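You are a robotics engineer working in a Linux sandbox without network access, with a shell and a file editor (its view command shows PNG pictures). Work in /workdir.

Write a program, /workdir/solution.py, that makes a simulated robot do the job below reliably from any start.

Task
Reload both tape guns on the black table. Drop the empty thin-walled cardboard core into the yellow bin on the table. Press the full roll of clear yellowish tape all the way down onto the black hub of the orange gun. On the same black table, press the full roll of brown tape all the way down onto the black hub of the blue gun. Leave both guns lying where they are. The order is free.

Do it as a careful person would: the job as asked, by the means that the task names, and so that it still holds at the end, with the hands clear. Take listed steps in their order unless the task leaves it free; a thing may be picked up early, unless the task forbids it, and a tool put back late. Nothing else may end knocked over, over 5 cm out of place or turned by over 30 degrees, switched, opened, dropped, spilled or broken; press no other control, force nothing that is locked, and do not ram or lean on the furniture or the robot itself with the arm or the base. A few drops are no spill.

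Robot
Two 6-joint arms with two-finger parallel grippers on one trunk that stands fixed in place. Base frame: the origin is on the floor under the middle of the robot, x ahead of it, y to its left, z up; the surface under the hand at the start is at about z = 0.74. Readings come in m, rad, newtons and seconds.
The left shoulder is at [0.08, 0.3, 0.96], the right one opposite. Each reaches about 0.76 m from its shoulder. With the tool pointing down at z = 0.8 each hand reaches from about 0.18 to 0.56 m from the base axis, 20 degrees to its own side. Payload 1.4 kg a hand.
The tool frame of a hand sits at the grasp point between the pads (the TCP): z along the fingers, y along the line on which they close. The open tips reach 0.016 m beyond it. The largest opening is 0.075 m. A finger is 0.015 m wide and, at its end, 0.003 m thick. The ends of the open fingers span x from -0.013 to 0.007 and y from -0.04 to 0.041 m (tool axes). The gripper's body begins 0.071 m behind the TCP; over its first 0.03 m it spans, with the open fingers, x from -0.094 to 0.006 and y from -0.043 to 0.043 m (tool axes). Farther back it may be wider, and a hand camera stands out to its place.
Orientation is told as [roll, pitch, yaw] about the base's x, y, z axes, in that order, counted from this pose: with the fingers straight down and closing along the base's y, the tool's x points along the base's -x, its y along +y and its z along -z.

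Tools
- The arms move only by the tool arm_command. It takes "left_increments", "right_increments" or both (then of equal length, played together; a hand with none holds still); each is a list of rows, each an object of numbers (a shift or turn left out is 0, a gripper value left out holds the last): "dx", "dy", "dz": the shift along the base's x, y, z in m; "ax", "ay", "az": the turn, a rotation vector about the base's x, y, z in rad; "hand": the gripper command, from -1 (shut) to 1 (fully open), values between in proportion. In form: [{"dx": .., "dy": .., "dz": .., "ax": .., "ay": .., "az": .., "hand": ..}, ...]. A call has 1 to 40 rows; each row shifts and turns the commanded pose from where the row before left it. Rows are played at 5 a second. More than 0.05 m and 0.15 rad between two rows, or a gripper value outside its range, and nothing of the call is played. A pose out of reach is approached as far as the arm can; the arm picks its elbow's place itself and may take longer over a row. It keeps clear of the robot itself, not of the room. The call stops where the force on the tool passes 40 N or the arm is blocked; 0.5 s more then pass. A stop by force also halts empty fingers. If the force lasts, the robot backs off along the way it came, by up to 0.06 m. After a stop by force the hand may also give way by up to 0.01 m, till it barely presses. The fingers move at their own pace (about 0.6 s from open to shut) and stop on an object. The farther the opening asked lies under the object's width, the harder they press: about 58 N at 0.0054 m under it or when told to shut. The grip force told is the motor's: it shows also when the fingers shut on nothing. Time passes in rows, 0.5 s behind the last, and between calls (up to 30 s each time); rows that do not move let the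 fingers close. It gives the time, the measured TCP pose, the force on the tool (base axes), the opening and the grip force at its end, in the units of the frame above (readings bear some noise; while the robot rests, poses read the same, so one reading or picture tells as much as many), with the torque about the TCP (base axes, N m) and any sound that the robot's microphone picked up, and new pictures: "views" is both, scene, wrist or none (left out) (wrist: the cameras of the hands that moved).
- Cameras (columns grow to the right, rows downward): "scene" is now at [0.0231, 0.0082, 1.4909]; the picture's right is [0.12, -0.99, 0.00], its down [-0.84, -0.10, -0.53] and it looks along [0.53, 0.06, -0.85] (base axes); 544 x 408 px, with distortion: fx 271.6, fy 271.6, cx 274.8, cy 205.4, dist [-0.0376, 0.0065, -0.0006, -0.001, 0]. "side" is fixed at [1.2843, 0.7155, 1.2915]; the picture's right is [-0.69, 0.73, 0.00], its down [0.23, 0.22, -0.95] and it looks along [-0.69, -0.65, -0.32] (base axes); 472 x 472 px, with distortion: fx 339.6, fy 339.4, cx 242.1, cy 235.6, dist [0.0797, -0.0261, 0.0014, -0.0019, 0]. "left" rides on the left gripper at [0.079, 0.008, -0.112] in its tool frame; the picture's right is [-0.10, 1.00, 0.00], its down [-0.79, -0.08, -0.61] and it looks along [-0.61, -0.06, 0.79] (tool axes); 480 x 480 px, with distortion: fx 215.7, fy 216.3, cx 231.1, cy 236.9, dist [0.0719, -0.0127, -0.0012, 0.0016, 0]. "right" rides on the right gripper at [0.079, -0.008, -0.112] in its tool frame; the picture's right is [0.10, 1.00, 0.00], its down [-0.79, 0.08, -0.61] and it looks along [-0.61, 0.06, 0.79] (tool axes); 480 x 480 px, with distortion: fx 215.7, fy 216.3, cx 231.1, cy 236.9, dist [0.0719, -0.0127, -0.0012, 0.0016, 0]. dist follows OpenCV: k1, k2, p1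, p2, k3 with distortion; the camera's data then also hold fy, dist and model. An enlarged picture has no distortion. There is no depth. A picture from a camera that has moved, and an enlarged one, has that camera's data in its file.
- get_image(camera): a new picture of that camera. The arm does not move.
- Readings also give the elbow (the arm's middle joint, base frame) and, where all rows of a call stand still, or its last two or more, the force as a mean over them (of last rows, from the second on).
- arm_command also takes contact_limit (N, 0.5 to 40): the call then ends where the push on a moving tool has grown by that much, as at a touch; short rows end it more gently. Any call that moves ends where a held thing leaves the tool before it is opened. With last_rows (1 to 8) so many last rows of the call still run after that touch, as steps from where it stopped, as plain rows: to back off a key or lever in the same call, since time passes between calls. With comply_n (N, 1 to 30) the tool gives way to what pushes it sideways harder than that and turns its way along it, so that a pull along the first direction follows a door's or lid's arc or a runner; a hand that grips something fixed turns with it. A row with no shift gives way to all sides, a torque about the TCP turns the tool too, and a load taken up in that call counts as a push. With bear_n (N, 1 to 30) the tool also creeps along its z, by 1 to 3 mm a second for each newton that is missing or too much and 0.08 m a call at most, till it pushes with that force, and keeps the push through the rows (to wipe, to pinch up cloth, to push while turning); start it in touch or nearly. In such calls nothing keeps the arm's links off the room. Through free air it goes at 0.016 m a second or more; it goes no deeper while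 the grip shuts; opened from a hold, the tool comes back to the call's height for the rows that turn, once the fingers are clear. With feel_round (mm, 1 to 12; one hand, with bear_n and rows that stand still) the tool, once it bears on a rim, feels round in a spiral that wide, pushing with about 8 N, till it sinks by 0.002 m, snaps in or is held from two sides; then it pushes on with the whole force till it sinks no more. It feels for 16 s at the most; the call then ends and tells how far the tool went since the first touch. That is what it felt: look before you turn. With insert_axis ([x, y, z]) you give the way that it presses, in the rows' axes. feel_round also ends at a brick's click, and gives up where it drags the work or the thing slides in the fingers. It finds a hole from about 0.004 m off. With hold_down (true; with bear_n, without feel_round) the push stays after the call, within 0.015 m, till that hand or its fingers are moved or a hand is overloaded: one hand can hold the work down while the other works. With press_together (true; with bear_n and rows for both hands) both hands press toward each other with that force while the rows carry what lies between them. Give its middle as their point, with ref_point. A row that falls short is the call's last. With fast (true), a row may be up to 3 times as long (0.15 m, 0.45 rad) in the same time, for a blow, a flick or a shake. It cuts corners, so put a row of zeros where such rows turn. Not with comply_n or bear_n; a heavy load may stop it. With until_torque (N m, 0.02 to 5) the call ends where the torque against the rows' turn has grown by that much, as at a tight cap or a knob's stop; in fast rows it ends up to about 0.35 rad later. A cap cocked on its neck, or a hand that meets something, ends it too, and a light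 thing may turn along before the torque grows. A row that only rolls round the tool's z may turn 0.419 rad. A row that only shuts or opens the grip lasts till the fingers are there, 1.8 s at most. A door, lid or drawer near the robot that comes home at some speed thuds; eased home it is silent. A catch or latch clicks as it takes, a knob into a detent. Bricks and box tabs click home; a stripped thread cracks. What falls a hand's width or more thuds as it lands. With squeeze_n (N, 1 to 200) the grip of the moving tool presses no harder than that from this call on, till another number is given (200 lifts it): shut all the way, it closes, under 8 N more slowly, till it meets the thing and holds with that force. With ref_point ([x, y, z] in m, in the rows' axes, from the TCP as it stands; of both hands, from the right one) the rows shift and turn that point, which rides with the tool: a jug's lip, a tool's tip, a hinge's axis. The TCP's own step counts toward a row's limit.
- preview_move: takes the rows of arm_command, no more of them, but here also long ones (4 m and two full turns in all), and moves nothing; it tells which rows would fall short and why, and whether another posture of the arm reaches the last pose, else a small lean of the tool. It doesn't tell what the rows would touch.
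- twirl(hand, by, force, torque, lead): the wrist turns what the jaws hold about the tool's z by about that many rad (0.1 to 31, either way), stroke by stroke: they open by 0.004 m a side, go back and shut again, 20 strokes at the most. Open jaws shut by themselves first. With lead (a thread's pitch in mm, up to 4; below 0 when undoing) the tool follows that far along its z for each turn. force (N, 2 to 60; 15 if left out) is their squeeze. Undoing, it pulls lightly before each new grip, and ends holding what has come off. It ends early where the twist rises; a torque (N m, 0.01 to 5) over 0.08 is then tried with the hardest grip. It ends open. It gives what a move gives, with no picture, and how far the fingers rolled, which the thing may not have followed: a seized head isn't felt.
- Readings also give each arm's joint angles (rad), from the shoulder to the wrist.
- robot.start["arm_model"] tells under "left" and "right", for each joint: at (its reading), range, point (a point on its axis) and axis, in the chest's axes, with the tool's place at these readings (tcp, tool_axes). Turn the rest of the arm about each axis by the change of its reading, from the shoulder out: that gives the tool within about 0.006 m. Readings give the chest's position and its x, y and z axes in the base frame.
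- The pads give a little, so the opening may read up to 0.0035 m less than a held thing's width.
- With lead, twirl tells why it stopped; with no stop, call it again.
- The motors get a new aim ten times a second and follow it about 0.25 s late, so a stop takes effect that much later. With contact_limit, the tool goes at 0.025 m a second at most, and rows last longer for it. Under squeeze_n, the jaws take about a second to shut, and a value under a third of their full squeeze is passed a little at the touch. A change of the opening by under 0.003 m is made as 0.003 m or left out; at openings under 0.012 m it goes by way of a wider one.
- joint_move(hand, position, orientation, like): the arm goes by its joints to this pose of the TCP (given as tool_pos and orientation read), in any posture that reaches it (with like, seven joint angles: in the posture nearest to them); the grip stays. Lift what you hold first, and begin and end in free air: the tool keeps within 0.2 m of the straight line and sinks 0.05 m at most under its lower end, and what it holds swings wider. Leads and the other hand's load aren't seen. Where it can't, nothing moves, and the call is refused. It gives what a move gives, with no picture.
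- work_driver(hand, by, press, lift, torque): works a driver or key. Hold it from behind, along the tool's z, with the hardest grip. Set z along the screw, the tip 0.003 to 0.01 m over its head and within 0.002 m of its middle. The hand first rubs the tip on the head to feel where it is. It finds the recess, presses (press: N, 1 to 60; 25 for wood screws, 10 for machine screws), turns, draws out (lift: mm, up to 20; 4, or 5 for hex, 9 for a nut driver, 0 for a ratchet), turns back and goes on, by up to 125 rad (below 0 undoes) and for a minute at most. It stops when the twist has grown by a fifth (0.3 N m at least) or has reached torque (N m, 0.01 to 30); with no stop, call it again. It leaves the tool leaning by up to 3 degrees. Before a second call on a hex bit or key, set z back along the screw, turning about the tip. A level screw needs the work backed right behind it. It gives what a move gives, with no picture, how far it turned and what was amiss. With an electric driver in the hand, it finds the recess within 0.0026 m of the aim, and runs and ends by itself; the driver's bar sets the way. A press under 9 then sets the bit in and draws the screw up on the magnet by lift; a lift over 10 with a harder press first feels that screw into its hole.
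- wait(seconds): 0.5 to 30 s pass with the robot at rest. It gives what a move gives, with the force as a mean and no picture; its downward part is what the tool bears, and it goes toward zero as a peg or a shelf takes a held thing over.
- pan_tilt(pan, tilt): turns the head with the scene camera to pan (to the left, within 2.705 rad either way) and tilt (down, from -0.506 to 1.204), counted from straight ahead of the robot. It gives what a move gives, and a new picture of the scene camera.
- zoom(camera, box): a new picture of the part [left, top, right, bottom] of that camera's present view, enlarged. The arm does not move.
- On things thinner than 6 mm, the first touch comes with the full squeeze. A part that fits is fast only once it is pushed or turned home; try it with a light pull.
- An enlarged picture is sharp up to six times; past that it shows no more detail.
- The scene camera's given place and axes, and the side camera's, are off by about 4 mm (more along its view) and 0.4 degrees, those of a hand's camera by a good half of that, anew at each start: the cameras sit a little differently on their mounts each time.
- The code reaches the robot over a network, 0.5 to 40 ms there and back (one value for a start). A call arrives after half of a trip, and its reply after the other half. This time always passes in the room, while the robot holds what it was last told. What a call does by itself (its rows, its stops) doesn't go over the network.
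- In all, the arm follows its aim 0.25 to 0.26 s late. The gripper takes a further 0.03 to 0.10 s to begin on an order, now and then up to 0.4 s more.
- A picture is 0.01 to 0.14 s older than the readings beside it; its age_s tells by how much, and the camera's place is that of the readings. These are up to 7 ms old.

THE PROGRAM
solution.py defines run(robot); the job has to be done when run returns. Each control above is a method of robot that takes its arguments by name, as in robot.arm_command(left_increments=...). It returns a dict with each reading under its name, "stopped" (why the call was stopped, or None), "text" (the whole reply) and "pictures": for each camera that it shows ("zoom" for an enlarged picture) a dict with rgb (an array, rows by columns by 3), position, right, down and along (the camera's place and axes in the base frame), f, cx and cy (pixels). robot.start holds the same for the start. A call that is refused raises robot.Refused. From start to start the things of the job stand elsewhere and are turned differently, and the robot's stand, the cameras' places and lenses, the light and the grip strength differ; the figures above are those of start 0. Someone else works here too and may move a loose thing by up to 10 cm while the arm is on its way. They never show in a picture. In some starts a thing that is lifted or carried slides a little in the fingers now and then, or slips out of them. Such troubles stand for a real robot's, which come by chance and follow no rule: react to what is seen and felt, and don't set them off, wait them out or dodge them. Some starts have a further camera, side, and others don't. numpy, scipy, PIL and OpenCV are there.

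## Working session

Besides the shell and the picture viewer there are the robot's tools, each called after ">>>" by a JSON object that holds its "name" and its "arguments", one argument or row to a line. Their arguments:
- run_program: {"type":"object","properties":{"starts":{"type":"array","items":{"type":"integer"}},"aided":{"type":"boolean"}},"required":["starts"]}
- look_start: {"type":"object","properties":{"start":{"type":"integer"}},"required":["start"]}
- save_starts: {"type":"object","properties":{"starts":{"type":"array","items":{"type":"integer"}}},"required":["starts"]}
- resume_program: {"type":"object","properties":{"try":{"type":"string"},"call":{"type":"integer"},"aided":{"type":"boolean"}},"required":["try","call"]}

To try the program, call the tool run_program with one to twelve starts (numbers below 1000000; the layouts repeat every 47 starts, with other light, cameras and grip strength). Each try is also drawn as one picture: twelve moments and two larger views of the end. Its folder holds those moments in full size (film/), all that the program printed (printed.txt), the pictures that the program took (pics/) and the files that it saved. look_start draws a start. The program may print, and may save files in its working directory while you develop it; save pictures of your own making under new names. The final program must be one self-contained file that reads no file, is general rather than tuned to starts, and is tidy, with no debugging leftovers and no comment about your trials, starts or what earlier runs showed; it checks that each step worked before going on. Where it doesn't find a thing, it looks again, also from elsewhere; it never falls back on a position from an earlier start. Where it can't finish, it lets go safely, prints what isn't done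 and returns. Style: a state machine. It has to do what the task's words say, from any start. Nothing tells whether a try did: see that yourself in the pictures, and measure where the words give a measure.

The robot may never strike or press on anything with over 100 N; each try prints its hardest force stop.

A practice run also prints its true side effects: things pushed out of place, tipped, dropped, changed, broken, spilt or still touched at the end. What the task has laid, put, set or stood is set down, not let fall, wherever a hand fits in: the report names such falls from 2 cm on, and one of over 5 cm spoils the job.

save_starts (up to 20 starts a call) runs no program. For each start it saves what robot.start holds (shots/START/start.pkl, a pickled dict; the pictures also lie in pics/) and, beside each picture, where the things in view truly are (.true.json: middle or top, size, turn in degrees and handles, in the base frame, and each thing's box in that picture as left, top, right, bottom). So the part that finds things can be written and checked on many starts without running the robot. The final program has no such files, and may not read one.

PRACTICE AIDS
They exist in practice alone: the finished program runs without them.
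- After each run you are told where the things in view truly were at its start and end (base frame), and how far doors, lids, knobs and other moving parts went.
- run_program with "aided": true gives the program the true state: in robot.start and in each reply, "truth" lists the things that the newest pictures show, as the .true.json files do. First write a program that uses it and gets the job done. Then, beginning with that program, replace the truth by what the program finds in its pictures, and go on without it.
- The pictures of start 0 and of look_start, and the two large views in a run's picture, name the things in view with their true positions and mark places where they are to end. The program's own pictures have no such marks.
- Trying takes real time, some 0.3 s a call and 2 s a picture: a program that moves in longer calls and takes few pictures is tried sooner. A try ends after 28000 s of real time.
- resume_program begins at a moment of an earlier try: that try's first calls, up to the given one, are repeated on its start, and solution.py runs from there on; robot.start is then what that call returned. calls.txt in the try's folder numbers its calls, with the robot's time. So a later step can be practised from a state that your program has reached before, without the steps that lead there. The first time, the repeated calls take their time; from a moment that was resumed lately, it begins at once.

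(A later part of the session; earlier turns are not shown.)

```bash
cd /workdir && cat src/e_world.py src/f_plan.py
```

```text
# ---------------------------------------------------------------- the table

# Upright blocks (x0, y0, x1, y1, radius, height) in a gun's frame, whose origin is its hub.
HUB_BLOCKS = [(0, 0, 0, 0, 0.04, HUB_TOP), (0, 0, 0, 0, 0.012, 0.097)]
GUN_BLOCKS = [(0.086, 0.003, 0.086, -0.053, 0.006, 0.079), (0.035, -0.1, 0.062, -0.099, 0.021, 0.084),
              (0.08, -0.088, 0.1, -0.068, 0.006, 0.08), (0.1, -0.068, 0.118, -0.075, 0.004, 0.08),
              (0.02, -0.114, -0.025, -0.122, 0.003, 0.08), (0.105, -0.002, 0.198, 0.026, 0.021, 0.058)]
# The robot's own plate, arm feet and mast, in the base frame.
ROBOT_BLOCKS = [(0.06, -0.34, 0.06, 0.34, 0.107, 0.853), (0.147, -0.425, 0.147, 0.425, 0.02, 0.853),
                (0.06, 0.3, 0.06, 0.3, 0.055, 1.0), (0.06, -0.3, 0.06, -0.3, 0.055, 1.0), (0, 0, 0, 0, 0.05, 1.6)]


@dataclass
class Placed:
    """Where a gun's hub or the bin's middle stands on the table, and which way it lies."""
    foot: np.ndarray
    heading: float

    def to_base(self, points):
        return self.foot + np.asarray(points, float) @ turn(self.heading * UP).T

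    def to_own(self, points):
        return (points - self.foot) @ turn(self.heading * UP)

    def blocks(self, own):
        return [(*self.to_base([x0, y0, 0])[:2], *self.to_base([x1, y1, 0])[:2], radius, TABLE + height)
                for x0, y0, x1, y1, radius, height in own]


@dataclass
class World:
    """What was last seen of the things."""
    tubes: dict = field(default_factory=dict)
    guns: dict = field(default_factory=dict)
    bin: Placed = None

    def blocks(self, without=()):
        """All obstacles as upright blocks, less the tubes and the guns' hubs named in `without`."""
        blocks = list(ROBOT_BLOCKS)
        for kind, rim in self.tubes.items():
            if kind not in without:
                top = rim.centre[2] + RADIUS[kind] * np.sin(rim.tilt)
                blocks.append((*rim.centre[:2], *rim.foot[:2], RADIUS[kind], top))
        for colour, gun in self.guns.items():
            blocks += gun.blocks(GUN_BLOCKS + ([] if colour in without else HUB_BLOCKS))
        if self.bin:
            x, y, height = BIN_SIZE / [2, 2, 1] - [0.003, 0.003, 0]
            corners = [(x, y), (-x, y), (-x, -y), (x, -y)]
            blocks += self.bin.blocks([(*corners[i - 1], *corners[i], 0.004, height) for i in range(4)])
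        return np.array(blocks)

    def clearance(self, centres, radii, without=()):
        """The least distance from sets of balls to the table and what stands on it."""
        x, y, z = np.moveaxis(centres, -1, 0)
        least = z - TABLE
        for x0, y0, x1, y1, radius, top in self.blocks(without):
            dx, dy = x1 - x0, y1 - y0
            share = np.clip(((x - x0) * dx + (y - y0) * dy) / (dx * dx + dy * dy + 1e-12), 0, 1)
            beside, above = np.hypot(x - x0 - share * dx, y - y0 - share * dy) - radius, z - top
            outside = np.hypot(np.maximum(beside, 0), np.maximum(above, 0))
            least = np.minimum(least, outside + np.minimum(np.maximum(beside, above), 0))
        return (least - radii).min(-1)

    def in_bin(self, point):
        return self.bin is not None and bool((abs(self.bin.to_own(point)[:2]) < BIN_SIZE[:2] / 2).all())

    def over_seat(self, kind):
        """How far a roll on its own hub is from being home; None if it isn't on it."""
        rim, gun = self.tubes.get(kind), self.guns.get(GUN_OF.get(kind))
        if rim is None or gun is None or gap_xy(rim.foot, gun.foot) > 0.012 or rim.foot[2] > TABLE + ON_HUB:
            return None
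        return rim.foot[2] - TABLE - SEAT


class Eyes:
    """The cameras. The head camera is levelled on the rims that stand on the table."""

    def __init__(self, link):
        self.link = link
        self.shift, self.twist = np.zeros(3), np.eye(3)
        self.levelled = False
        self.whole = None

    def corrected(self, picture):
        view = View(picture)
        view.position, view.axes = view.position + view.axes @ self.shift, view.axes @ self.twist
        return view

    def aim(self, pan, tilt):
        self.whole = self.corrected(self.link.call("pan_tilt", pan=float(pan), tilt=float(tilt))["pictures"]["scene"])
        return self.whole

    def overview(self):
        self.whole = self.corrected(self.link.call("get_image", camera="scene")["pictures"]["scene"])
        return self.whole

    def close_up(self, point, half):
        """An enlarged head picture that shows at least `half` metres round a point."""
        size = self.whole.size
        box = size / size[1] * np.clip(half / self.whole.pixel_size(point), size[1] / 12, size[1] / 2)
        middle = np.clip(self.whole.project(point), box, size - box)
        corners = [int(round(v)) for v in np.r_[middle - box, middle + box]]
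        return self.corrected(self.link.call("zoom", camera="scene", box=corners)["pictures"]["zoom"])

    def from_hand(self, arm):
        return View(self.link.call("get_image", camera=arm.name)["pictures"][arm.name])

    def level(self, rims):
        """Find the head camera's error in height and tilt from rims known to stand on the table."""
        view = self.whole

        def misses(x):
            tilt = turn(np.r_[x[1:], 0])
            heights = np.array([view.position[2] + x[0] + (tilt @ (rim.centre - view.position))[2] for rim in rims])
            leans = np.ravel([(tilt @ rim.normal)[:2] for rim in rims])
            return np.r_[(heights - TABLE - TUBE_HEIGHT) / 0.0007, leans / 0.0025, x / [0.006, 0.008, 0.008]]

        x = least_squares(misses, np.zeros(3), x_scale=0.005, loss="soft_l1").x
        tilt = turn(np.r_[x[1:], 0])
        self.shift, self.twist = x[0] * view.axes[2], view.axes.T @ tilt @ view.axes
        for rim in rims:
            rim.centre, rim.normal = view.position + x[0] * UP + tilt @ (rim.centre - view.position), tilt @ rim.normal
        view.position, view.axes = view.position + x[0] * UP, tilt @ view.axes
        self.levelled = True

    @staticmethod
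    def places(height, step):
        """A grid over all that is in front of the robot, at a height over the table."""
        return grid(np.arange(0.15, 1.0, step), span(0.85, step), [TABLE + height])[:, :, 0]

    def find_tubes(self, world, wanted):
        """Add the standing tubes of this view to the world, until the wanted kinds are there."""
        found = []
        for guess in rim_guesses(self.whole, self.places(TUBE_HEIGHT + 0.003, 0.0025), UP, 0.7, 15, len(RADIUS) + 3):
            if wanted <= set(world.tubes):
                break
            view = self.close_up(guess, 0.09)
            rim = find_rim(view, guess, within=0.025, least=0.6)
            if rim and abs(rim.foot[2] - TABLE - 0.03) < 0.06:
                kind = "core" if world.in_bin(rim.centre) else tube_kind(view, rim)
                if world.tubes.setdefault(kind, rim) is rim and rim.low:
                    found.append(rim)
        if found and not self.levelled:
            self.level(found)

    def find_perched(self, world, kind, gun):
        """Add a roll that sits high on a gun's hub, perhaps askew; it may hide the knob."""
        top = gun.foot + (TUBE_HEIGHT + 0.055) * UP
        rim = find_rim(self.close_up(top, 0.1), top, within=0.035, least=0.55, full=True, lean=0.3)
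        note('perched', kind, rim and (rim.centre * 1000, np.degrees(rim.tilt), rim.support))
        if rim and gap_xy(rim.foot, gun.foot) < 0.04:
            world.tubes[kind] = rim
            world.guns.setdefault(GUN_OF[kind], Placed(flat(rim.foot) + TABLE * UP, gun.heading))

    def knob_near(self, foot, colour, within=0.03):
        """A hub's foot from a close look at its knob, or None."""
        top = flat(foot) + (TABLE + KNOB_TOP) * UP
        view = self.close_up(top, within + 0.04)
        if within > 0.05:
            top, score = find_knob(view, top, within, colour)
            if score < KNOB_MATCH or not view.shows(top, 30):
                return None
            within = 0.006
        top, score = find_knob(view, top, within, colour)
        return top - KNOB_TOP * UP if score >= KNOB_MATCH else None

    def find_gun(self, colour, last=None):
        """A gun, sought first where it was last seen and then wherever its colour shows; or None."""
        searches = [(last.foot, 0.03)] if last else []
        searches += [(guess, 0.16) for guess in gun_guesses(self.whole, self.places(0.05, 0.005), colour)]
        for around, within in searches:
            foot = self.knob_near(around, colour, within)
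            if foot is not None:
                return Placed(foot, gun_heading(self.whole, foot, colour))
        return None

    def find_bin(self):
        finder = BinFinder(self.whole)
        for guess in finder.guesses(self.places(0.07, 0.005)):
            pose, score = finder.fit(guess)
            if score >= BIN_MATCH:
                return Placed(np.r_[pose[:2], TABLE], pose[2])
        return None

    def bin_mouth(self, placed):
        """How yellow each square millimetre of the bin's opening looks."""
        own = grid(span(BIN_SIZE[0] / 2 - 0.008, 0.001), span(BIN_SIZE[1] / 2 - 0.008, 0.001), BIN_SIZE[2:])[:, :, 0]
        view = self.close_up(placed.foot + BIN_SIZE[2] * UP, 0.14)
        return blur(paint(view.colours(placed.to_base(own)), "yellow"), 1.5)

    def has_moved(self, foot, colour):
        """Whether a thing's colour shows round it where it didn't in the last whole picture."""
        places = foot + grid(span(0.3, 0.004), span(0.3, 0.004), [0.05])[:, :, 0]
        before, now = (blur(paint(view.colours(places), colour), 1.0) for view in (self.whole, self.overview()))
        new = (now > 0.6) & (maximum_filter(before, 5) < 0.2)
        note('new paint', colour, new.sum(), (before > 0.6).sum())
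        return new.sum() > 20 + 0.15 * (before > 0.6).sum()

# ---------------------------------------------------------------- planning

GRIP_LENGTH, GRIP_DEPTH = 0.026, 0.017          # how far the fingers reach along a wall, and at least down it
HOVER = 0.075                                   # height over a rim from which the hand comes down
WAY_CLEARANCE, SAG = 0.025, 0.13                # room kept on the way, and more per squared metre of reach
BENT_ELBOW = 0.75                               # a straighter arm has little reach left to make up for its sag
YAWS = np.radians(np.arange(-180.0, 180.0, 10.0))


def nominal_load(kind, pitch, side):
    """Where an upright tube lies in a hand that takes its wall; side is where its middle is."""
    axes = tool_axes(0.0, pitch)
    middle = (RADIUS[kind] + BORE) / 2 - 0.001
    depth = max(GRIP_LENGTH * np.cos(pitch), GRIP_DEPTH)
    centre = axes @ TIP + [0.009 * np.cos(pitch) - depth * np.tan(pitch) / 2, side * middle, depth]
    return Load(kind, centre @ axes, UP @ axes)


def pose_for(load, centre, axes):
    """The tool's pose that puts a load's rim at a centre."""
    return centre - apply(axes, load.centre), axes


def rate(arm, world, position, axes, opening, without, load=None):
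    """The cost of poses for nearness to joint ends and obstacles; infinite where they won't do."""
    angles, slack = arm.linkage.angles(position, axes), arm.linkage.slack(position, axes)
    centres, radii = arm.balls(position, axes, opening, load)
    clear = world.clearance(centres, radii, without)
    shoulder, elbow = (arm.linkage.joints(angles)[..., i, None, :] for i in (0, 1))
    upper = shoulder + np.linspace(0, 1, 6)[:, None] * (elbow - shoulder)
    camera = position + apply(axes, CAMERA)
    clear = np.minimum(clear, np.linalg.norm(upper - camera[..., None, :], axis=-1).min(-1) - 0.08)
    cost = 4 * np.maximum(0.3 - slack, 0) + 100 * np.maximum(0.025 - clear, 0) + 0.25 * abs(angles[..., 4:]).sum(-1)
    cost += 2 * np.maximum(np.linalg.norm(position - arm.linkage.base, axis=-1) - 0.45, 0)
    return np.where((slack > 0.07) & (clear > 0.005), cost, np.inf)


def hiding_cost(arm, eye, load, position, axes):
    """The cost of poses for how much of a held rim the arm hides from the head camera."""
    centres, radii = arm.balls(position, axes, wall(load.kind))
    joints = arm.linkage.joints(arm.linkage.angles(position, axes))
    limbs = [joints[..., i, :] * (1 - share) + joints[..., i + 1, :] * share
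             for i, count in ((1, 5), (2, 3)) for share in np.linspace(0, 1, count)]
    centres = np.concatenate([centres, np.stack(limbs, -2)], -2) - eye
    radii = np.r_[radii, np.full(len(limbs), 0.045)]
    rim = position[..., None, :] + (load.centre + CARD * spokes(load.normal, 16)) @ np.swapaxes(axes, -1, -2) - eye
    along = unit(rim) @ np.swapaxes(centres, -1, -2)
    off = (centres ** 2).sum(-1)[..., None, :] - along ** 2
    hidden = ((off < radii ** 2) & (along < np.linalg.norm(rim, axis=-1)[..., None])).any(-1).mean(-1)
    return 8 * np.maximum(hidden - 0.25, 0)


def best_axes(arm, world, load, rim, heights, opening, without, eye=None):
    """The best way round a tube for a hand that holds it at some heights over a rim: cost and tool axes."""
    straight = turn_onto(FINGERS_DOWN @ load.normal, UP) @ FINGERS_DOWN
    ways = turn_onto(UP, rim.normal) @ turn(np.multiply.outer(YAWS, UP)) @ straight
    centres = rim.centre + np.multiply.outer(heights, rim.normal)
    position, axes = pose_for(load, centres, np.repeat(ways[:, None], len(heights), 1))
    cost = rate(arm, world, position, axes, opening, without)
    if eye is not None:
        cost += hiding_cost(arm, eye, load, position, axes)
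    elbow = arm.linkage.angles(position, axes)[..., 2].min(1)
    cost = cost.max(1) + 4 * np.maximum(BENT_ELBOW - elbow, 0)
    return cost.min(), ways[cost.argmin()]


def standing_at(spot, lift=0.0):
    """The rim of a tube that stands upright at a spot, or that much above it."""
    return Rim(flat(spot) + (TABLE + TUBE_HEIGHT + lift) * UP, UP)


def plan_pick(arm, world, load, rim):
    return best_axes(arm, world, load, rim, [0.0, 0.04, HOVER, 0.1], wall(load.kind) + GRASP_PLAY, [load.kind])


def plan_mount(arm, world, load, eye):
    colour = GUN_OF[load.kind]
    seat = standing_at(world.guns[colour].foot, SEAT)
    opening = wall(load.kind) + RELEASE_PLAY
    return best_axes(arm, world, load, seat, [0.012, 0.06, 0.135], opening, [load.kind, colour], eye)


def plan_stand(arm, world, load, spot):
    return best_axes(arm, world, load, standing_at(spot), [0.0, 0.04, 0.1], wall(load.kind) + GRASP_PLAY, [load.kind])


def plan_drop(arm, world, load, eye):
    """The best pose from which to let the core go into the bin: cost, and position, axes, the way down to it."""
    own = grid(span(0.06, 0.015), span(0.014, 0.007), [0.0]).reshape(-1, 3)
    spots = world.bin.to_base(own)
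    toward = bearing(world.bin.foot - arm.linkage.base)
    turns = grid(toward + span(0.6, 0.15), np.radians(np.arange(10.0, 91.0, 10.0))).reshape(-1, 2)
    axes = tool_axes(*turns.T)
    tilt = np.arccos(np.clip(apply(axes, load.normal)[:, 2], -1, 1))
    middle = load.centre - TUBE_HEIGHT / 2 * load.normal
    above = TABLE + BIN_SIZE[2] + 0.08
    position = spots[:, None] - apply(axes, middle) + (above - TABLE) * UP
    spot, way = np.nonzero((arm.linkage.slack(position, axes) > 0.07) & (tilt < 1.15))
    if not len(spot):
        return np.inf, None
    position, axes = position[spot, way], axes[way]
    body = load.balls()
    inside = world.bin.to_own(position[:, None] + body[:, :3] @ np.swapaxes(axes, -1, -2))
    room = ((BIN_SIZE[:2] / 2 - [0.012, 0.005] - abs(inside[..., :2])).min(-1) - body[:, 3]).min(1)
    cost = np.where(room > 0.008, 100 * np.maximum(0.03 - room, 0), np.inf)
    cost += 1.5 * tilt[way] ** 2 + 0.5 * abs(turns[way, 0] - toward)
    keep = np.argsort(cost)[:60]
    cost = cost[keep] + 0.6 * hiding_cost(arm, eye, load, position[keep], axes[keep])
    sinks = np.arange(0.0, 0.15, 0.02)
    position = position[keep, None] - np.multiply.outer(sinks, UP)
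    axes = np.repeat(axes[keep, None], len(sinks), 1)
    on_way = np.maximum.accumulate(rate(arm, world, position, axes, DROP_OPENING, ["core"], load), 1)
    cost = cost[:, None] + on_way + 10 * (sinks[-1] - sinks)
    best = np.unravel_index(cost.argmin(), cost.shape)
    return cost[best], (position[best], axes[best], sinks[best[1]])


def plan_press(arm, world, kind, rim):
    """The best way to put both open fingertips on a roll's face: cost, axes, TCP from the rim."""
    ways = grid(YAWS, np.radians(np.arange(10.0, 66.0, 5.0)), [-1.0, 1.0]).reshape(-1, 3)
    axes = tool_axes(ways[:, 0], ways[:, 1])
    chord = 0.027 * ways[:, 2:] * heading(ways[:, 0])
    offset = chord - apply(axes, TIP)
    heights = np.array([-0.004, 0.03, HOVER])
    position = rim.centre + offset[:, None] + np.multiply.outer(heights, UP)
    stack = np.repeat(axes[:, None], len(heights), 1)
    cost = rate(arm, world, position, stack, OPEN, [kind, GUN_OF[kind]]).max(1)
    cost += np.where(arm.linkage.slack(position[:, 0] - 0.04 * UP, axes) > 0.05, 0, np.inf)
    cost += 1.5 * abs(ways[:, 1] - 0.35) + 0.3 * (ways[:, 2] > 0) + 400 * chord @ flat(rim.normal)
    best = cost.argmin()
    return cost[best], axes[best], offset[best]


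@dataclass
class Errand:
    """One tube's trip: which arm takes it how, and to where ("hub", "bin" or "table")."""
    cost: float
    arm: Arm
    load: Load
    axes: np.ndarray
    goal: str
    spot: np.ndarray = None


def holds(kind):
    """The ways to hold a tube, with what each costs."""
    best = 0.6 if kind == "core" else 0.4
    for pitch in np.radians(np.arange(0.0, 41.0 if kind == "core" else 61.0, 5.0)):
        for side in (1, -1):
            yield 2.5 * abs(pitch - best), nominal_load(kind, pitch, side)


def rank_holds(arms, kind, ending):
    """Every arm and hold for which an ending can be planned, the cheapest first."""
    ways = [(cost + ending(arm, load)[0], arm, load) for arm in arms for cost, load in holds(kind)]
    return sorted((way for way in ways if np.isfinite(way[0])), key=lambda way: way[0])


def best_errand(world, rim, ways, goal, spot=None):
    """The cheapest of the ranked ways with which the tube can also be picked up, or None."""
    best = None
    for cost, arm, load in ways:
        if best and cost >= best.cost:
            break
        extra, axes = plan_pick(arm, world, load, rim)
        if np.isfinite(extra) and (best is None or cost + extra < best.cost):
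            best = Errand(cost + extra, arm, load, axes, goal, spot)
    return best


def free_spots(world, kind):
    """Places with room for a tube; they lie between things, so they are on the table."""
    feet = [rim.foot for rim in world.tubes.values()] + [gun.foot for gun in world.guns.values()]
    feet += [gun.to_base([0.19, 0.025, 0]) for gun in world.guns.values()]
    hull = cv2.convexHull(np.array(feet, np.float32)[:, :2].copy())
    spots = grid(np.arange(0.2, 0.8, 0.03), span(0.7, 0.03), [TABLE + 0.03]).reshape(-1, 3)
    spots = spots[[cv2.pointPolygonTest(hull, (float(x), float(y)), True) > -0.01 for x, y, _ in spots]]
    ring = spots[:, None] + np.vstack([np.zeros(3), (RADIUS[kind] - 0.005) * spokes(UP, 12), 0.025 * spokes(UP, 6)])
    return spots[world.clearance(ring, 0.005, [kind]) > 0.02]


def plan_relay(arms, world, kind, ways):
    """A trip to a free place from which the tube can be brought home."""
    rim = world.tubes[kind]
    options = []
    for spot in free_spots(world, kind):
        onward = best_errand(world, standing_at(spot), ways[:3], "table")
        if onward and gap_xy(spot, rim.centre) > 0.04:
            options.append((onward.cost + 2 * gap_xy(spot, rim.centre), spot))
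    for _, spot in sorted(options, key=lambda option: option[0])[:8]:
        stands = rank_holds(arms, kind, lambda arm, load: plan_stand(arm, world, load, spot))
        errand = best_errand(world, rim, stands, "table", spot)
        if errand:
            return errand
    return None


def plan_errand(arms, world, kind, eye, relay):
    """The trip that brings a tube home or, with relay and failing that, nearer to it."""
    ending, goal = (plan_drop, "bin") if kind == "core" else (plan_mount, "hub")
    ways = rank_holds(arms, kind, lambda arm, load: ending(arm, world, load, eye))
    errand = best_errand(world, world.tubes[kind], ways, goal)
    return plan_relay(arms, world, kind, ways) if relay and ways and errand is None else errand


def ladder(linkage, position, axes, floor):
    """The arm's angles at steps straight above a pose, from a floor up, as far as it reaches well."""
    steps = position + np.multiply.outer(np.arange(0.0, 0.25, 0.015), UP)
    axes = np.repeat(axes[None], len(steps), 0)
    top = max(np.minimum.accumulate(linkage.slack(steps, axes) > 0.15).sum(), 1)
    return linkage.angles(steps, axes)[min((steps[:, 2] < floor).sum(), top - 1):top]


def low_stretch(arm, world, goal, wanted, without):
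    """Poses by which a load goes toward a goal just over the table, for as far as that way is free."""
    position, axes = arm.told
    centres, radii = arm.balls(position, axes, arm.gap, arm.load)
    lift = max(TABLE + wanted + 0.005 - (centres[:, 2] - radii).min(), 0.0)
    shares = np.linspace(0, 1, 30)[:, None]
    positions = position + lift * UP + shares * flat(goal[0] - position)
    turns = turn(shares * turn_vector(goal[1] @ axes.T)) @ axes
    clear = world.clearance(*arm.balls(positions, turns, arm.gap, arm.load), without)
    free = np.minimum.accumulate((clear >= wanted) & (arm.linkage.slack(positions, turns) > 0.15))
    return list(zip(positions[free], turns[free]))


def plan_way(arm, world, goal, without):
    """Poses from where the tool is told to be to a goal: up as far as needed, across, and down.

    A full roll tumbles far if it falls from a height, so it goes up only where something is in its way.
    """
    linkage, start = arm.linkage, [arm.told]
    wanted = WAY_CLEARANCE + SAG * max(gap_xy(end[0], linkage.base) for end in (arm.told, goal)) ** 2
    if arm.load and arm.load.kind != "core":
        start += low_stretch(arm, world, goal, wanted, without)
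    ends = start[-1], goal
    floor = TABLE if arm.load else max(end[0][2] for end in ends)
    here, there = (ladder(linkage, *end, floor) for end in ends)
    heights = grid(*(linkage.pose(steps)[0][:, 2] for steps in (here, there)))
    effort = 4 * heights.max(-1) + heights.sum(-1)
    best = None
    for i, j in sorted(np.ndindex(effort.shape), key=effort.__getitem__):
        path = linkage.pose(here[i] + np.linspace(0, 1, 40)[:, None] * (there[j] - here[i]))
        clear = world.clearance(*arm.balls(*path, max(arm.gap, arm.opening), arm.load), without).min()
        if best is None or clear > best[0] + 0.002:
            best = clear, path
        if clear >= wanted:
            break
    if best[0] < 0.003:
        raise Setback(f"no free way for the {arm.name} arm")
    note('way', best[0] * 1000, 'low', gap_xy(start[0][0], start[-1][0]), 'z', ends[0][0][2], best[1][0][0, 2], best[1][0][:, 2].max(), best[1][0][-1, 2], goal[0][2])
    return paced([*start, *zip(*best[1]), goal], 0.028 if arm.load else 0.04)


def paced(poses, pace):
    """A way through poses, cut into rows of about `pace` metres that start and end gently."""
    positions = np.array([position for position, _ in poses])
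    turns = Rotation.from_matrix([axes for _, axes in poses])
    shifts, spins = np.linalg.norm(np.diff(positions, axis=0), axis=1), (turns[1:] * turns[:-1].inv()).magnitude()
    times = np.r_[0, np.cumsum(np.maximum(shifts / pace, spins / 0.12) + 1e-6)]
    count = int(times[-1] * 1.15) + 2
    share = np.arange(1, count + 1) / count
    moments = np.minimum(times[-1] * (share - 0.5 * np.sin(2 * np.pi * share) / (2 * np.pi)), times[-1])
    places = np.stack([np.interp(moments, times, values) for values in positions.T], -1)
    return list(zip(places, Slerp(times, turns)(moments).as_matrix()))
```

```bash
cd /workdir && cat src/g_job.py
```

```text
# ---------------------------------------------------------------- the job

HEAD_TILT = 0.95
HEAD_POSES = [(0.0, HEAD_TILT), (0.6, HEAD_TILT), (-0.6, HEAD_TILT), (0.0, 0.7), (0.0, 1.2)]
MOST_TRIPS, MOST_PRESSES = 8, 4                 # for each tube
MOST_SETBACKS = 24                              # after so many, no new step is begun
SEATED_WITHIN = 0.003                           # a roll this near to its seat is home
SAFE_DEPTH = 0.010                              # a shallower hold is taken anew
CORE_PATCH = 400                                # square millimetres of the bin's yellow that a core in it hides
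TOUCH_FORCE, MOUNT_FORCE, PRESS_FORCE = 8.0, 16.0, 14.0
UNDONE = {"core": "the empty core is not in the yellow bin",
          "clear": "the clear roll is not pressed home on the orange gun",
          "brown": "the brown roll is not pressed home on the blue gun"}


class State(Enum):
    SURVEY = auto()
    CHOOSE = auto()
    APPROACH = auto()
    GRASP = auto()
    DROP = auto()
    ALIGN = auto()
    MOUNT = auto()
    STAND = auto()
    PRESS = auto()
    RECOVER = auto()
    END = auto()


class Job:
    """The state machine. Each state is a method that returns the next state or raises a Setback."""

    def __init__(self, robot):
        self.link = Link(robot)
        self.arms = [Arm(self.link, name) for name in ("left", "right")]
        self.eyes = Eyes(self.link)
        self.world = World()
        self.kind = self.arm = self.errand = self.held = self.empty_bin = None
        self.finished = set()
        self.trips, self.presses = Counter(), Counter()
        self.setbacks = []

    def run(self):
        steps = {State.SURVEY: self.survey, State.CHOOSE: self.choose, State.APPROACH: self.approach,
                 State.GRASP: self.grasp, State.DROP: self.drop, State.ALIGN: self.align, State.MOUNT: self.mount,
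                 State.STAND: self.stand, State.PRESS: self.press, State.RECOVER: self.recover}
        state = State.SURVEY
        while state is not State.END:
            try:
                state = steps[state]()
            except Setback as setback:
                print(f"Setback in {state.name}: {setback}.")
                self.setbacks.append(state)
                state = State.RECOVER if len(self.setbacks) < MOST_SETBACKS + 4 else State.END
        for kind, text in UNDONE.items():
            if not self.done(kind):
                print(f"Not done: {text}.")

    # -- what several states share

    def done(self, kind):
        """Whether the last survey shows a tube where it belongs; a roll must have been pressed, too."""
        rim, height = self.world.tubes.get(kind), self.world.over_seat(kind)
        if kind == "core":
            return self.world.in_bin(rim.centre) if rim else kind in self.finished
        return kind in self.finished and height is not None and height < SEATED_WITHIN

    def workable(self, kind):
        """Whether a tube still needs work, and it and its goal have been found."""
        goal = self.world.bin if kind == "core" else self.world.guns.get(GUN_OF[kind])
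        return goal is not None and kind in self.world.tubes and not self.done(kind)

    def travel(self, arm, goal, opening=None, without=()):
        """Move an arm to a pose by a way that is clear of the things."""
        arm.play(plan_way(arm, self.world, goal, without), opening, still=1)
        arm.lead = np.zeros(6)
        arm.learn(*goal)

    def park(self):
        """Bring both hands to the sides, clear of the things and out of the head camera's view."""
        for arm in self.arms:
            if not arm.parked:
                self.travel(arm, arm.rest, without=[self.kind])
                arm.told = arm.pose

    def rim_near(self, view, rim, **options):
        return find_rim(view, rim.centre, rim.normal, full=self.kind != "core", **options)

    def sight(self, rim, within):
        """A tube by the hand camera: its rim as the arm must aim for it, and the hand's skew."""
        seen = self.rim_near(self.eyes.from_hand(self.arm), rim, within=0.03, lean=0.12)
        if seen:
            skew, position = turn_onto(rim.normal, seen.normal), self.arm.pose[0]
            centre = position + skew.T @ (seen.centre - position)
            note('bias', (centre - rim.centre) * 1000, np.degrees(turn_vector(skew)), seen.support)
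            if np.linalg.norm(centre - rim.centre) < within:
                return Rim(centre, rim.normal), skew
        raise Setback(f"the {self.kind} tube isn't where it was")

    def check_hold(self):
        """See that the tube is in the fingers, and measure how it lies there."""
        arm = self.arm
        if not arm.pinches(self.kind):
            raise Setback(f"the {self.kind} tube isn't in the hand")
        if arm.load.in_sight:
            position, axes = arm.pose
            seen = self.rim_near(self.eyes.from_hand(arm), arm.load.rim(position, axes), least=0.35, lean=0.2)
            if seen is None:
                raise Setback(f"the {self.kind} tube isn't seen in the hand")
            arm.load = Load(self.kind, (seen.centre - position) @ axes, seen.normal @ axes)
            note('load', arm.load.centre * 1000, np.degrees(arm.load.normal), 'depth', (arm.load.centre - TIP) @ arm.load.normal * 1000, seen.support)

    def check_bin(self):
        """See whether the core has arrived: it hides yellow that showed while the bin was empty."""
        self.eyes.overview()
        hidden = (self.empty_bin > 0.5) & (self.eyes.bin_mouth(self.world.bin) < 0.25)
        self.empty_bin = None
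        note('core patch', hidden.sum())
        if hidden.sum() > CORE_PATCH:
            self.finished.add("core")

    def held_rim(self):
        """The held tube's rim as the head camera sees it, or None."""
        expected = self.arm.load.rim(*self.arm.pose)
        return self.rim_near(self.eyes.close_up(expected.centre, 0.08), expected, within=0.025, lean=0.2)

    def let_go(self, play):
        """Open the fingers on a tube that has its support, and draw them out of it."""
        arm = self.arm
        arm.relax()
        arm.grip(wall(self.kind) + play)
        arm.load = None
        arm.rise(0.06)

    # -- the states

    def survey(self):
        """Take the arms out of the way and look at the whole table."""
        self.park()
        if self.empty_bin is not None:
            self.check_bin()
        last, world = self.world, World()
        wanted = set(RADIUS) - (self.finished & {"core"})
        for pan, tilt in HEAD_POSES:
            self.eyes.aim(pan, tilt)
            world.bin = world.bin or self.eyes.find_bin()
            self.eyes.find_tubes(world, wanted)
            for kind, colour in GUN_OF.items():
                gun = world.guns.get(colour) or self.eyes.find_gun(colour, last.guns.get(colour))
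                if gun:
                    world.guns[colour] = gun
                rim, gun = world.tubes.get(kind), gun or last.guns.get(colour)
                if gun and not (rim and rim.low):
                    self.eyes.find_perched(world, kind, gun)
            if world.bin and len(world.guns) == len(GUN_OF) and wanted <= set(world.tubes):
                break
        self.world = world
        return State.CHOOSE

    def choose(self):
        """Pick the next step from what the table shows."""
        if len(self.setbacks) >= MOST_SETBACKS:
            return State.END
        todo = [kind for kind in RADIUS if self.workable(kind)]
        on_hub = [kind for kind in todo if self.world.over_seat(kind) is not None]
        for kind in on_hub:
            if self.presses[kind] < MOST_PRESSES:
                self.kind = kind
                self.presses[kind] += 1
                return State.PRESS
        loose = [kind for kind in todo if kind not in on_hub and self.trips[kind] < MOST_TRIPS]
        for relay in (False, True):
            for kind in loose:
                self.errand = plan_errand(self.arms, self.world, kind, self.eyes.whole.position, relay)
                if self.errand:
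                    self.kind, self.arm = kind, self.errand.arm
                    self.finished.discard(kind)
                    self.trips[kind] += 1
                    self.face_goal()
                    return State.APPROACH
        return State.END

    def face_goal(self):
        """Turn the head to where the tube is to go, and take a fresh look at that place."""
        goal = self.world.bin if self.kind == "core" else self.world.guns[GUN_OF[self.kind]]
        self.eyes.aim(bearing(goal.foot), HEAD_TILT)
        if self.kind == "core":
            self.world.bin = self.eyes.find_bin() or goal
            self.empty_bin = self.eyes.bin_mouth(self.world.bin)
        else:
            foot = self.eyes.knob_near(goal.foot, GUN_OF[self.kind])
            if foot is None:
                raise Setback(f"the {GUN_OF[self.kind]} gun's hub isn't where it was")
            goal.foot = foot

    def approach(self):
        """Bring the open fingers round the tube's wall, guided by the hand camera."""
        arm, load, axes, rim = self.arm, self.errand.load, self.errand.axes, self.world.tubes[self.kind]
        self.travel(arm, pose_for(load, rim.centre + HOVER * rim.normal, axes), wall(self.kind) + GRASP_PLAY)
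        for leeway, height, within in ((0.04, 0.04, 0.005), (0.012, 0.0, 0.003)):
            rim, skew = self.sight(rim, leeway)
            arm.settle(pose_for(load, rim.centre + height * rim.normal, axes)[0], skew @ axes, within)
        if load.in_sight:
            rim, _ = self.sight(rim, 0.012)
        miss = pose_for(load, rim.centre, axes)[0] - arm.pose[0]
        note('miss', miss * 1000, arm.lead * 1000)
        if np.linalg.norm(miss) > 0.009:
            raise Setback("the fingers don't get down beside the wall")
        return State.GRASP

    def grasp(self):
        """Shut the fingers, lift a little and see that the tube came along."""
        arm = self.arm
        arm.grip(0.0)
        if not arm.pinches(self.kind):
            raise Setback(f"the fingers shut to {arm.gap * 1000:.0f} mm, which isn't the wall")
        arm.load = self.errand.load
        arm.rise(0.05)
        self.check_hold()
        if arm.load.depth < SAFE_DEPTH:
            raise Setback(f"the {self.kind} tube hangs on the very fingertips")
        return {"bin": State.DROP, "hub": State.ALIGN, "table": State.STAND}[self.errand.goal]

    def drop(self):
        """Carry the core into the bin's mouth and let it go."""
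        arm = self.arm
        cost, way = plan_drop(arm, self.world, arm.load, self.eyes.whole.position)
        if not np.isfinite(cost):
            raise Setback("the bin can't be reached with this hold")
        position, axes, sink = way
        self.travel(arm, (position + sink * UP, axes), without=["core"])
        if self.eyes.has_moved(self.world.bin.foot, "yellow"):
            raise Setback("the bin isn't where it was")
        self.check_hold()
        seen = self.held_rim()
        if seen:
            position = position + arm.load.rim(*arm.pose).centre - seen.centre
        note('drop shift', (position - way[0]) * 1000, 'sink', sink, 'aim', self.world.bin.to_own(way[0] + axes @ (arm.load.centre - 0.036 * arm.load.normal)) * 1000)
        for share in (0.5, 0.0):
            arm.steer(position + share * sink * UP, axes)
        arm.grip(DROP_OPENING)
        arm.grip(0.0)
        if arm.pinches("core"):
            raise Setback("the core hangs on a finger")
        arm.load = None
        arm.rise(sink)
        return State.SURVEY

    def align(self):
        """Carry the roll over its hub and line it up, guided by the head camera."""
        arm, colour = self.arm, GUN_OF[self.kind]
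        hub = self.world.guns[colour].foot
        cost, axes = plan_mount(arm, self.world, arm.load, self.eyes.whole.position)
        if not np.isfinite(cost):
            raise Setback("the hub can't be reached with this hold")
        self.travel(arm, pose_for(arm.load, standing_at(hub, 0.14).centre, axes), without=[self.kind])
        if self.eyes.has_moved(hub, colour):
            raise Setback(f"the {colour} gun isn't where it was")
        self.check_hold()
        for attempt, height in enumerate((0.125, 0.11, 0.096, 0.084, 0.084, 0.084, 0.096, 0.084, 0.084, 0.084, 0.084)):
            rim = self.held = self.held_rim()
            if rim is None:
                raise Setback(f"the head camera doesn't see the held {self.kind} roll")
            note('align', (rim.foot - hub) * 1000, np.degrees(rim.normal[:2]), rim.support)
            leeway = max(1.0, attempt / 6)
            if rim.foot[2] < TABLE + 0.092 and gap_xy(rim.foot, hub) < 0.0025 * leeway and rim.tilt < 0.025 * leeway:
                return State.MOUNT
            (position, axes), straight = arm.pose, turn_onto(rim.normal, UP)
            arm.steer(hub + height * UP + straight @ (position - rim.foot), straight @ axes)
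        raise Setback("the roll can't be lined up with the hub")

    def mount(self):
        """Push the roll down over the hub as far as the inner finger can go, and let it go."""
        arm = self.arm
        lowest = max(HUB_TOP - TUBE_HEIGHT + arm.load.depth, SEAT)
        left = arm.push_down(self.held.foot[2] - TABLE - lowest, MOUNT_FORCE)
        note('mount left', left * 1000)
        if lowest + left > 0.045:
            rim = self.held_rim()
            if rim is None or rim.foot[2] > TABLE + ON_HUB:
                raise Setback("the roll jams on top of the hub")
        self.let_go(RELEASE_PLAY)
        return State.SURVEY

    def stand(self):
        """Set the held tube down on the free place nearest to the errand's spot."""
        arm, wish = self.arm, self.errand.spot
        for spot in sorted([wish, *free_spots(self.world, self.kind)], key=lambda spot: gap_xy(spot, wish)):
            cost, axes = plan_stand(arm, self.world, arm.load, spot)
            if np.isfinite(cost):
                goal = pose_for(arm.load, standing_at(spot, 0.045).centre, axes)
                self.travel(arm, goal, without=[self.kind])
                arm.steer(*goal)
                arm.push_down(0.09, TOUCH_FORCE)
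                self.let_go(GRASP_PLAY)
                return State.SURVEY
        raise Setback("no free place is within reach")

    def press(self):
        """Press on the roll's face with both fingertips."""
        rim = self.world.tubes[self.kind]
        options = [(plan_press(arm, self.world, self.kind, rim), arm) for arm in self.arms]
        (cost, axes, offset), arm = min(options, key=lambda option: option[0][0])
        if not np.isfinite(cost):
            raise Setback("no hand reaches the roll to press it")
        self.arm = arm
        self.travel(arm, (rim.centre + offset + HOVER * UP, axes), OPEN)
        for leeway, height in ((0.04, 0.035), (0.012, 0.012)):
            rim, skew = self.sight(rim, leeway)
            arm.settle(rim.centre + offset + height * UP, skew @ axes, 0.005)
        arm.push_down(0.1, PRESS_FORCE * (1.7 if self.kind in self.finished else 1.0))
        note('pressed', arm.push, (arm.pose[0] - rim.centre - offset) * 1000)
        arm.relax()
        arm.rise(0.06)
        self.finished.add(self.kind)
        return State.SURVEY

    def recover(self):
        """Get the hand clear after a setback; a tube that is still held is set down first."""
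        arm = self.arm
        if arm is None or arm.parked:
            return State.SURVEY
        if arm.load and arm.pinches(self.kind):
            if self.setbacks[-2:] != [State.STAND] * 2:
                self.errand.spot = self.world.tubes[self.kind].foot
                if arm.push > TOUCH_FORCE:
                    arm.relax()
                arm.rise(0.05)
                return State.STAND
            arm.push_down(0.3, TOUCH_FORCE)
        if arm.opening == 0:
            self.let_go(GRASP_PLAY)
        else:
            arm.relax()
            arm.rise(0.06)
        return State.SURVEY


def run(robot):
    Job(robot).run()
```

View /workdir/v/odd.png

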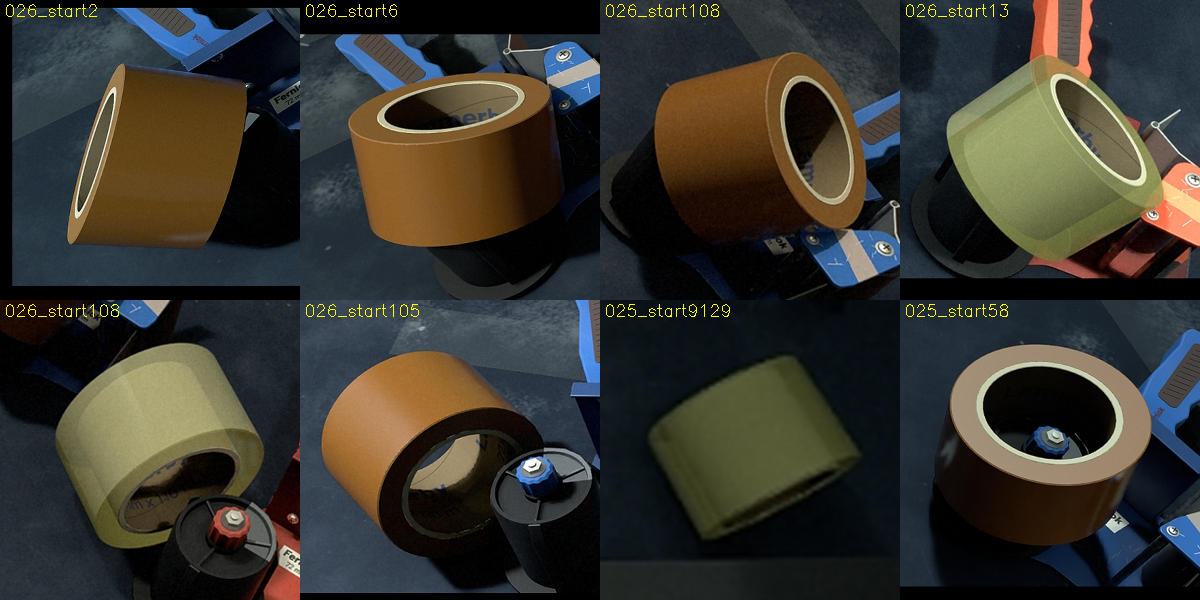

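```bash
cd /workdir && cat /tmp/m.py; cat dev_perch.py; cat dev_tail.py; cat build.py; cat dev.py; cat ed.py; cat t_lying.py; ls runs | tail -30
```

```text
import sys; sys.path.insert(0,'/workdir')
from solution import *
from dev import loadpic
from mont import mont
import glob
items=[('026_start2',(0.523,0.203,0.823)),('026_start6',(0.577,0.109,0.828)),('026_start108',(0.699,-0.124,0.828)),('026_start13',(0.517,-0.043,0.829)),
('026_start108',(0.546,-0.199,0.798)),('026_start105',(0.76,-0.058,0.798)),('025_start9129',(0.246,-0.259,0.798)),('025_start58',(0.647,-0.093,0.822))]
ims=[]
for r,c in items:
    c=np.array(c); best=None
    for f in sorted(glob.glob(f'runs/{r}/pics/*.png'))[-45:]:
        if 'zoom' not in f and 'scene' not in f: continue
        v=View(loadpic(f))
        ps=v.pixel_size(c); p=v.project(c); h=0.1/ps
        if (p-0.75*h>0).all() and (p+0.75*h<v.size).all() and (best is None or ps<best[0]): best=ps,f,p,h,v
    ps,f,p,h,v=best; print(f,round(ps*1000,2))
    M=np.array([[150/h,0,150-150/h*p[0]],[0,150/h,150-150/h*p[1]]])
    ims.append(cv2.warpAffine(np.ascontiguousarray(v.rgb[...,::-1]).astype(np.uint8),M,(300,300),flags=cv2.INTER_CUBIC))
mont(ims,4,'v/odd.png',1.0,[r for r,_ in items])


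# ---- dev wrapper
import pickle as _pk, time as _tm, traceback as _tb
np.set_printoptions(suppress=True, linewidth=200, precision=1)
_LOG = []
_F = []
_N = {'empty tape core': 'core', 'clear tape roll': 'clear', 'brown tape stock roll': 'brown', 'orange tape gun hub': 'Ohub',
      'blue tape gun hub': 'Bhub', 'parts bin': 'bin'}


_print = print


def print(*a):
    if str(a[0]).startswith('Not done'):
        _print(*a)
    note('PRINT', *a)


def note(*a):
    if not _F:
        _F.append(open('log.txt', 'w'))
    _print('      #', *[round(float(x), 3) if isinstance(x, (float, np.floating)) else x for x in a], file=_F[0], flush=True)


class _Proxy:
    def __init__(s, robot):
        s.robot, s.start, s.Refused, s.n, s.last = robot, robot.start, robot.Refused, 0, {}
        s.show(robot.start)

    def show(s, r):
        out = []
        for t in r.get('truth', []):
            if t['name'] in _N:
                v = (t.get('centre', t.get('top')), t.get('tilt'), t.get('yaw') if _N[t['name']] in ('Ohub', 'Bhub', 'bin') else None)
                if s.last.get(t['name']) != v:
                    out.append('%s %s t%s y%s' % (_N[t['name']], *v))
                s.last[t['name']] = v
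        if out:
            note('   TRUE', ' | '.join(out))

    def __getattr__(s, name):
        def call(**k):
            r = getattr(s.robot, name)(**k)
            s.n += 1
            _LOG.append((name, k, {a: b for a, b in r.items() if a != 'pictures'}))
            line = '%d %s' % (s.n, name)
            if name == 'arm_command':
                h = 'left' if 'left_increments' in k else 'right'
                line += ' %s n%d t%.1f pos%s gap %.4f F%s' % (h[0], len(k[h + '_increments']), r['time_s'], r[h + '_tool_pos'], r[h + '_finger_gap'], r[h + '_wrist_force'])
                extra = [l for l in r['text'].split('\n') if l.split(':')[0] not in r]
                if extra or r['stopped']:
                    line += ' !! %s %s' % (r['stopped'], extra)
            else:
                line += ' ' + str(k.get('camera', k))
            note(line)
            s.show(r)
            return r
        return call


def _wrap(name):
    f = getattr(Job, name)

    def g(self):
        t = _tm.process_time()
        note('=====', name.upper(), self.kind)
        try:
            r = f(self)
        except Setback as e:
            note('SETBACK', e)
            raise
        if name == 'survey':
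            w = self.world
            note('world', {k: (np.round(v.centre * 1000, 1).tolist(), round(np.degrees(v.tilt), 1)) for k, v in w.tubes.items()},
                 {k: np.round(v.foot[:2] * 1000, 1).tolist() for k, v in w.guns.items()}, w.bin and (np.round(w.bin.foot[:2], 3).tolist(), round(np.degrees(w.bin.heading))))
        if name == 'choose' and r is State.APPROACH:
            e = self.errand
            note('errand', self.kind, e.arm.name, 'pitch', round(np.degrees(np.arctan2(-e.load.normal[0], -e.load.normal[2]))), 'side', int(np.sign(e.load.centre[1])), 'yaw', round(np.degrees(bearing(np.cross(e.axes[:, 1], UP)))), 'cost', e.cost, e.goal, e.spot)
        note('cpu', _tm.process_time() - t)
        return r
    setattr(Job, name, g)


for _s in State:
    if _s is not State.END:
        _wrap(_s.name.lower())


def run(robot):
    try:
        Job(_Proxy(robot)).run()
    except Exception:
        note(_tb.format_exc())
        raise
    finally:
        _pk.dump(_LOG, open('log.pkl', 'wb'))


_mount = Job.mount
_dropped = set()


def _drop_over_hub(self):
    if self.kind in _dropped:
        return _mount(self)
    _dropped.add(self.kind)
    rng = np.random.default_rng(int(abs(self.held.foot[0]) * 1e7) % 100000)
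    arm = self.arm
    position, axes = arm.pose
    off = rng.uniform(0, 0.016) * heading(rng.uniform(0, 6.28)) + rng.uniform(0.0, 0.035) * UP
    note('HACK drop', self.kind, off * 1000)
    arm.steer(position + off, axes)
    arm.grip(wall(self.kind) + 0.02)
    arm.grip(0.0)
    raise Setback('hack drop')


Job.mount = _drop_over_hub


# ---- dev wrapper
import pickle as _pk, time as _tm, traceback as _tb
np.set_printoptions(suppress=True, linewidth=200, precision=1)
_LOG = []
_F = []
_N = {'empty tape core': 'core', 'clear tape roll': 'clear', 'brown tape stock roll': 'brown', 'orange tape gun hub': 'Ohub',
      'blue tape gun hub': 'Bhub', 'parts bin': 'bin'}


_print = print


def print(*a):
    if str(a[0]).startswith('Not done'):
        _print(*a)
    note('PRINT', *a)


def note(*a):
    if not _F:
        _F.append(open('log.txt', 'w'))
    _print('      #', *[round(float(x), 3) if isinstance(x, (float, np.floating)) else x for x in a], file=_F[0], flush=True)


class _Proxy:
    def __init__(s, robot):
        s.robot, s.start, s.Refused, s.n, s.last = robot, robot.start, robot.Refused, 0, {}
        s.show(robot.start)

    def show(s, r):
        out = []
        for t in r.get('truth', []):
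            if t['name'] in _N:
                v = (t.get('centre', t.get('top')), t.get('tilt'), t.get('yaw') if _N[t['name']] in ('Ohub', 'Bhub', 'bin') else None)
                if s.last.get(t['name']) != v:
                    out.append('%s %s t%s y%s' % (_N[t['name']], *v))
                s.last[t['name']] = v
        if out:
            note('   TRUE', ' | '.join(out))

    def __getattr__(s, name):
        def call(**k):
            r = getattr(s.robot, name)(**k)
            s.n += 1
            _LOG.append((name, k, {a: b for a, b in r.items() if a != 'pictures'}))
            line = '%d %s' % (s.n, name)
            if name == 'arm_command':
                h = 'left' if 'left_increments' in k else 'right'
                line += ' %s n%d t%.1f pos%s gap %.4f F%s' % (h[0], len(k[h + '_increments']), r['time_s'], r[h + '_tool_pos'], r[h + '_finger_gap'], r[h + '_wrist_force'])
                extra = [l for l in r['text'].split('\n') if l.split(':')[0] not in r]
                if extra or r['stopped']:
                    line += ' !! %s %s' % (r['stopped'], extra)
            else:
                line += ' ' + str(k.get('camera', k))
            note(line)
            s.show(r)
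            return r
        return call


def _wrap(name):
    f = getattr(Job, name)

    def g(self):
        t = _tm.process_time()
        note('=====', name.upper(), self.kind)
        try:
            r = f(self)
        except Setback as e:
            note('SETBACK', e)
            raise
        if name == 'survey':
            w = self.world
            note('world', {k: (np.round(v.centre * 1000, 1).tolist(), round(np.degrees(v.tilt), 1)) for k, v in w.tubes.items()},
                 {k: np.round(v.foot[:2] * 1000, 1).tolist() for k, v in w.guns.items()}, w.bin and (np.round(w.bin.foot[:2], 3).tolist(), round(np.degrees(w.bin.heading))))
        if name == 'choose' and r is State.APPROACH:
            e = self.errand
            note('errand', self.kind, e.arm.name, 'pitch', round(np.degrees(np.arctan2(-e.load.normal[0], -e.load.normal[2]))), 'side', int(np.sign(e.load.centre[1])), 'yaw', round(np.degrees(bearing(np.cross(e.axes[:, 1], UP)))), 'cost', e.cost, e.goal, e.spot)
        note('cpu', _tm.process_time() - t)
        return r
    setattr(Job, name, g)


for _s in State:
    if _s is not State.END:
        _wrap(_s.name.lower())


def run(robot):
    try:
        Job(_Proxy(robot)).run()
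    except Exception:
        note(_tb.format_exc())
        raise
    finally:
        _pk.dump(_LOG, open('log.pkl', 'wb'))
import glob,sys,re
parts=[open(f).read().strip('\n') for f in sorted(glob.glob('/workdir/src/[a-y]_*.py'))]
s='\n\n\n'.join(parts)+'\n'
if len(sys.argv)>1: s+=open(sys.argv[1]).read()
else: s=''.join(l for l in s.splitlines(True) if not re.match(r'\s*note\(',l))
open('/workdir/solution.py','w').write(s)
import numpy as np, cv2, json, pickle, glob
from scipy.spatial.transform import Rotation as Rot
from scipy.optimize import least_squares
from scipy.ndimage import map_coordinates, gaussian_filter1d
R0=np.diag([-1.,1,-1])
def rv(v): return Rot.from_rotvec(v).as_matrix()
def loadpic(f):
    f=f[:-4] if f.endswith('.png') else f
    d=json.load(open(f+'.json'))
    for k in ('position','right','down','along','dist'):
        if k in d: d[k]=np.array(d[k],float)
    d['rgb']=cv2.imread(f+'.png')[:,:,::-1].copy()
    return d
def truth(s):
    T={}
    for f in glob.glob(f'/workdir/shots/{s%47}/pics/*.true.json'):
        for t in json.load(open(f))['things']: T[t['name']]=t
    return T
class Cam:
    def __init__(s,d):
        s.rgb=d['rgb']; s.p=np.array(d['position'],float); s.R=Rot.from_matrix(np.array([d['right'],d['down'],d['along']]).T).as_matrix()
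        s.f=np.array([d['f'],d.get('fy',d['f'])]); s.c=np.array([d['cx'],d['cy']]); s.k=np.array(d.get('dist',np.zeros(5)),float)
    def proj(s,P,p=None,R=None):
        q=(np.asarray(P,float)-(s.p if p is None else p))@(s.R if R is None else R)
        x=q[...,0]/q[...,2];y=q[...,1]/q[...,2];r=x*x+y*y;k=s.k
        g=1+r*(k[0]+r*(k[1]+r*k[4]))
        return np.stack([x*g+2*k[2]*x*y+k[3]*(r+2*x*x),y*g+k[2]*(r+2*y*y)+2*k[3]*x*y],-1)*s.f+s.c
def circle(c,r,n=90):
    a=np.arange(n)*2*np.pi/n
    return np.asarray(c)+r*np.stack([np.cos(a),np.sin(a),0*a],1)
def sub(f,a,b,n=1):
    f='/workdir/src/'+f if '/' not in f else f
    s=open(f).read(); assert s.count(a)>=1,(f,a); assert n==0 or s.count(a)==n,(f,a,s.count(a)); open(f,'w').write(s.replace(a,b))
def between(f,a,b,new):
    """replace from the start of a up to (not including) b"""
    f='/workdir/src/'+f if '/' not in f else f
    s=open(f).read(); i=s.index(a); j=len(s) if b is None else s.index(b,i); open(f,'w').write(s[:i]+new+s[j:])
from t_plan import *
rng=np.random.default_rng(int(sys.argv[1])); eye=np.array([0.023,0,1.49])
res=[]
for it in range(40):
    s=int(rng.integers(47)); arms,w=setup(s); del w.tubes['core']
    k=['clear','brown'][it%2]
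    if k=='brown': w.tubes['clear']=standing_at(w.guns['orange'].foot,SEAT)
    a,b=w.tubes[k].foot,w.guns[GUN_OF[k]].foot
    while True:
        c=flat(a+rng.uniform(0,1)*(b-a))+flat(rng.normal(0,0.06,3))+(TABLE+RADIUS[k])*UP
        n=heading(rng.uniform(0,6.28)); 
        balls=np.array([c+d*n+0.04*o for d in(-0.02,0.02) for o in spokes(n,8)])
        if w.clearance(balls,0.015,[k])>0: break
    best=None
    for sg in (1,-1):
        rim=Rim(c+sg*0.036*n,sg*n); w.tubes[k]=rim
        for arm in arms:
            for cost,load in holds(k):
                e,ax=plan_pick(arm,w,load,rim)
                if np.isfinite(e) and (best is None or e+cost<best[0]): best=(e+cost,arm.name,round(np.degrees(np.arctan2(-load.normal[0], -load.normal[2]))),ax[:,2].round(2),ax[:,1].round(2))
    res.append(best is not None)
    print(s,k,c[:2].round(2),round(np.degrees(bearing(n)))%180,best and ('%.1f'%best[0],*best[1:]))
print(np.mean(res))
022_start268778
022_start273526
023_start278274
023_start283022
023_start287771
023_start292519
023_start297267
023_start302016
023_start306764
023_start311513
023_start316261
023_start321009
024_start268778
024_start306764
024_start321009
024_start9129
025_start0
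025_start1001
025_start105
025_start108
025_start58
025_start6
025_start61
025_start9129
026_start105
026_start108
026_start13
026_start2
026_start3
026_start6
```

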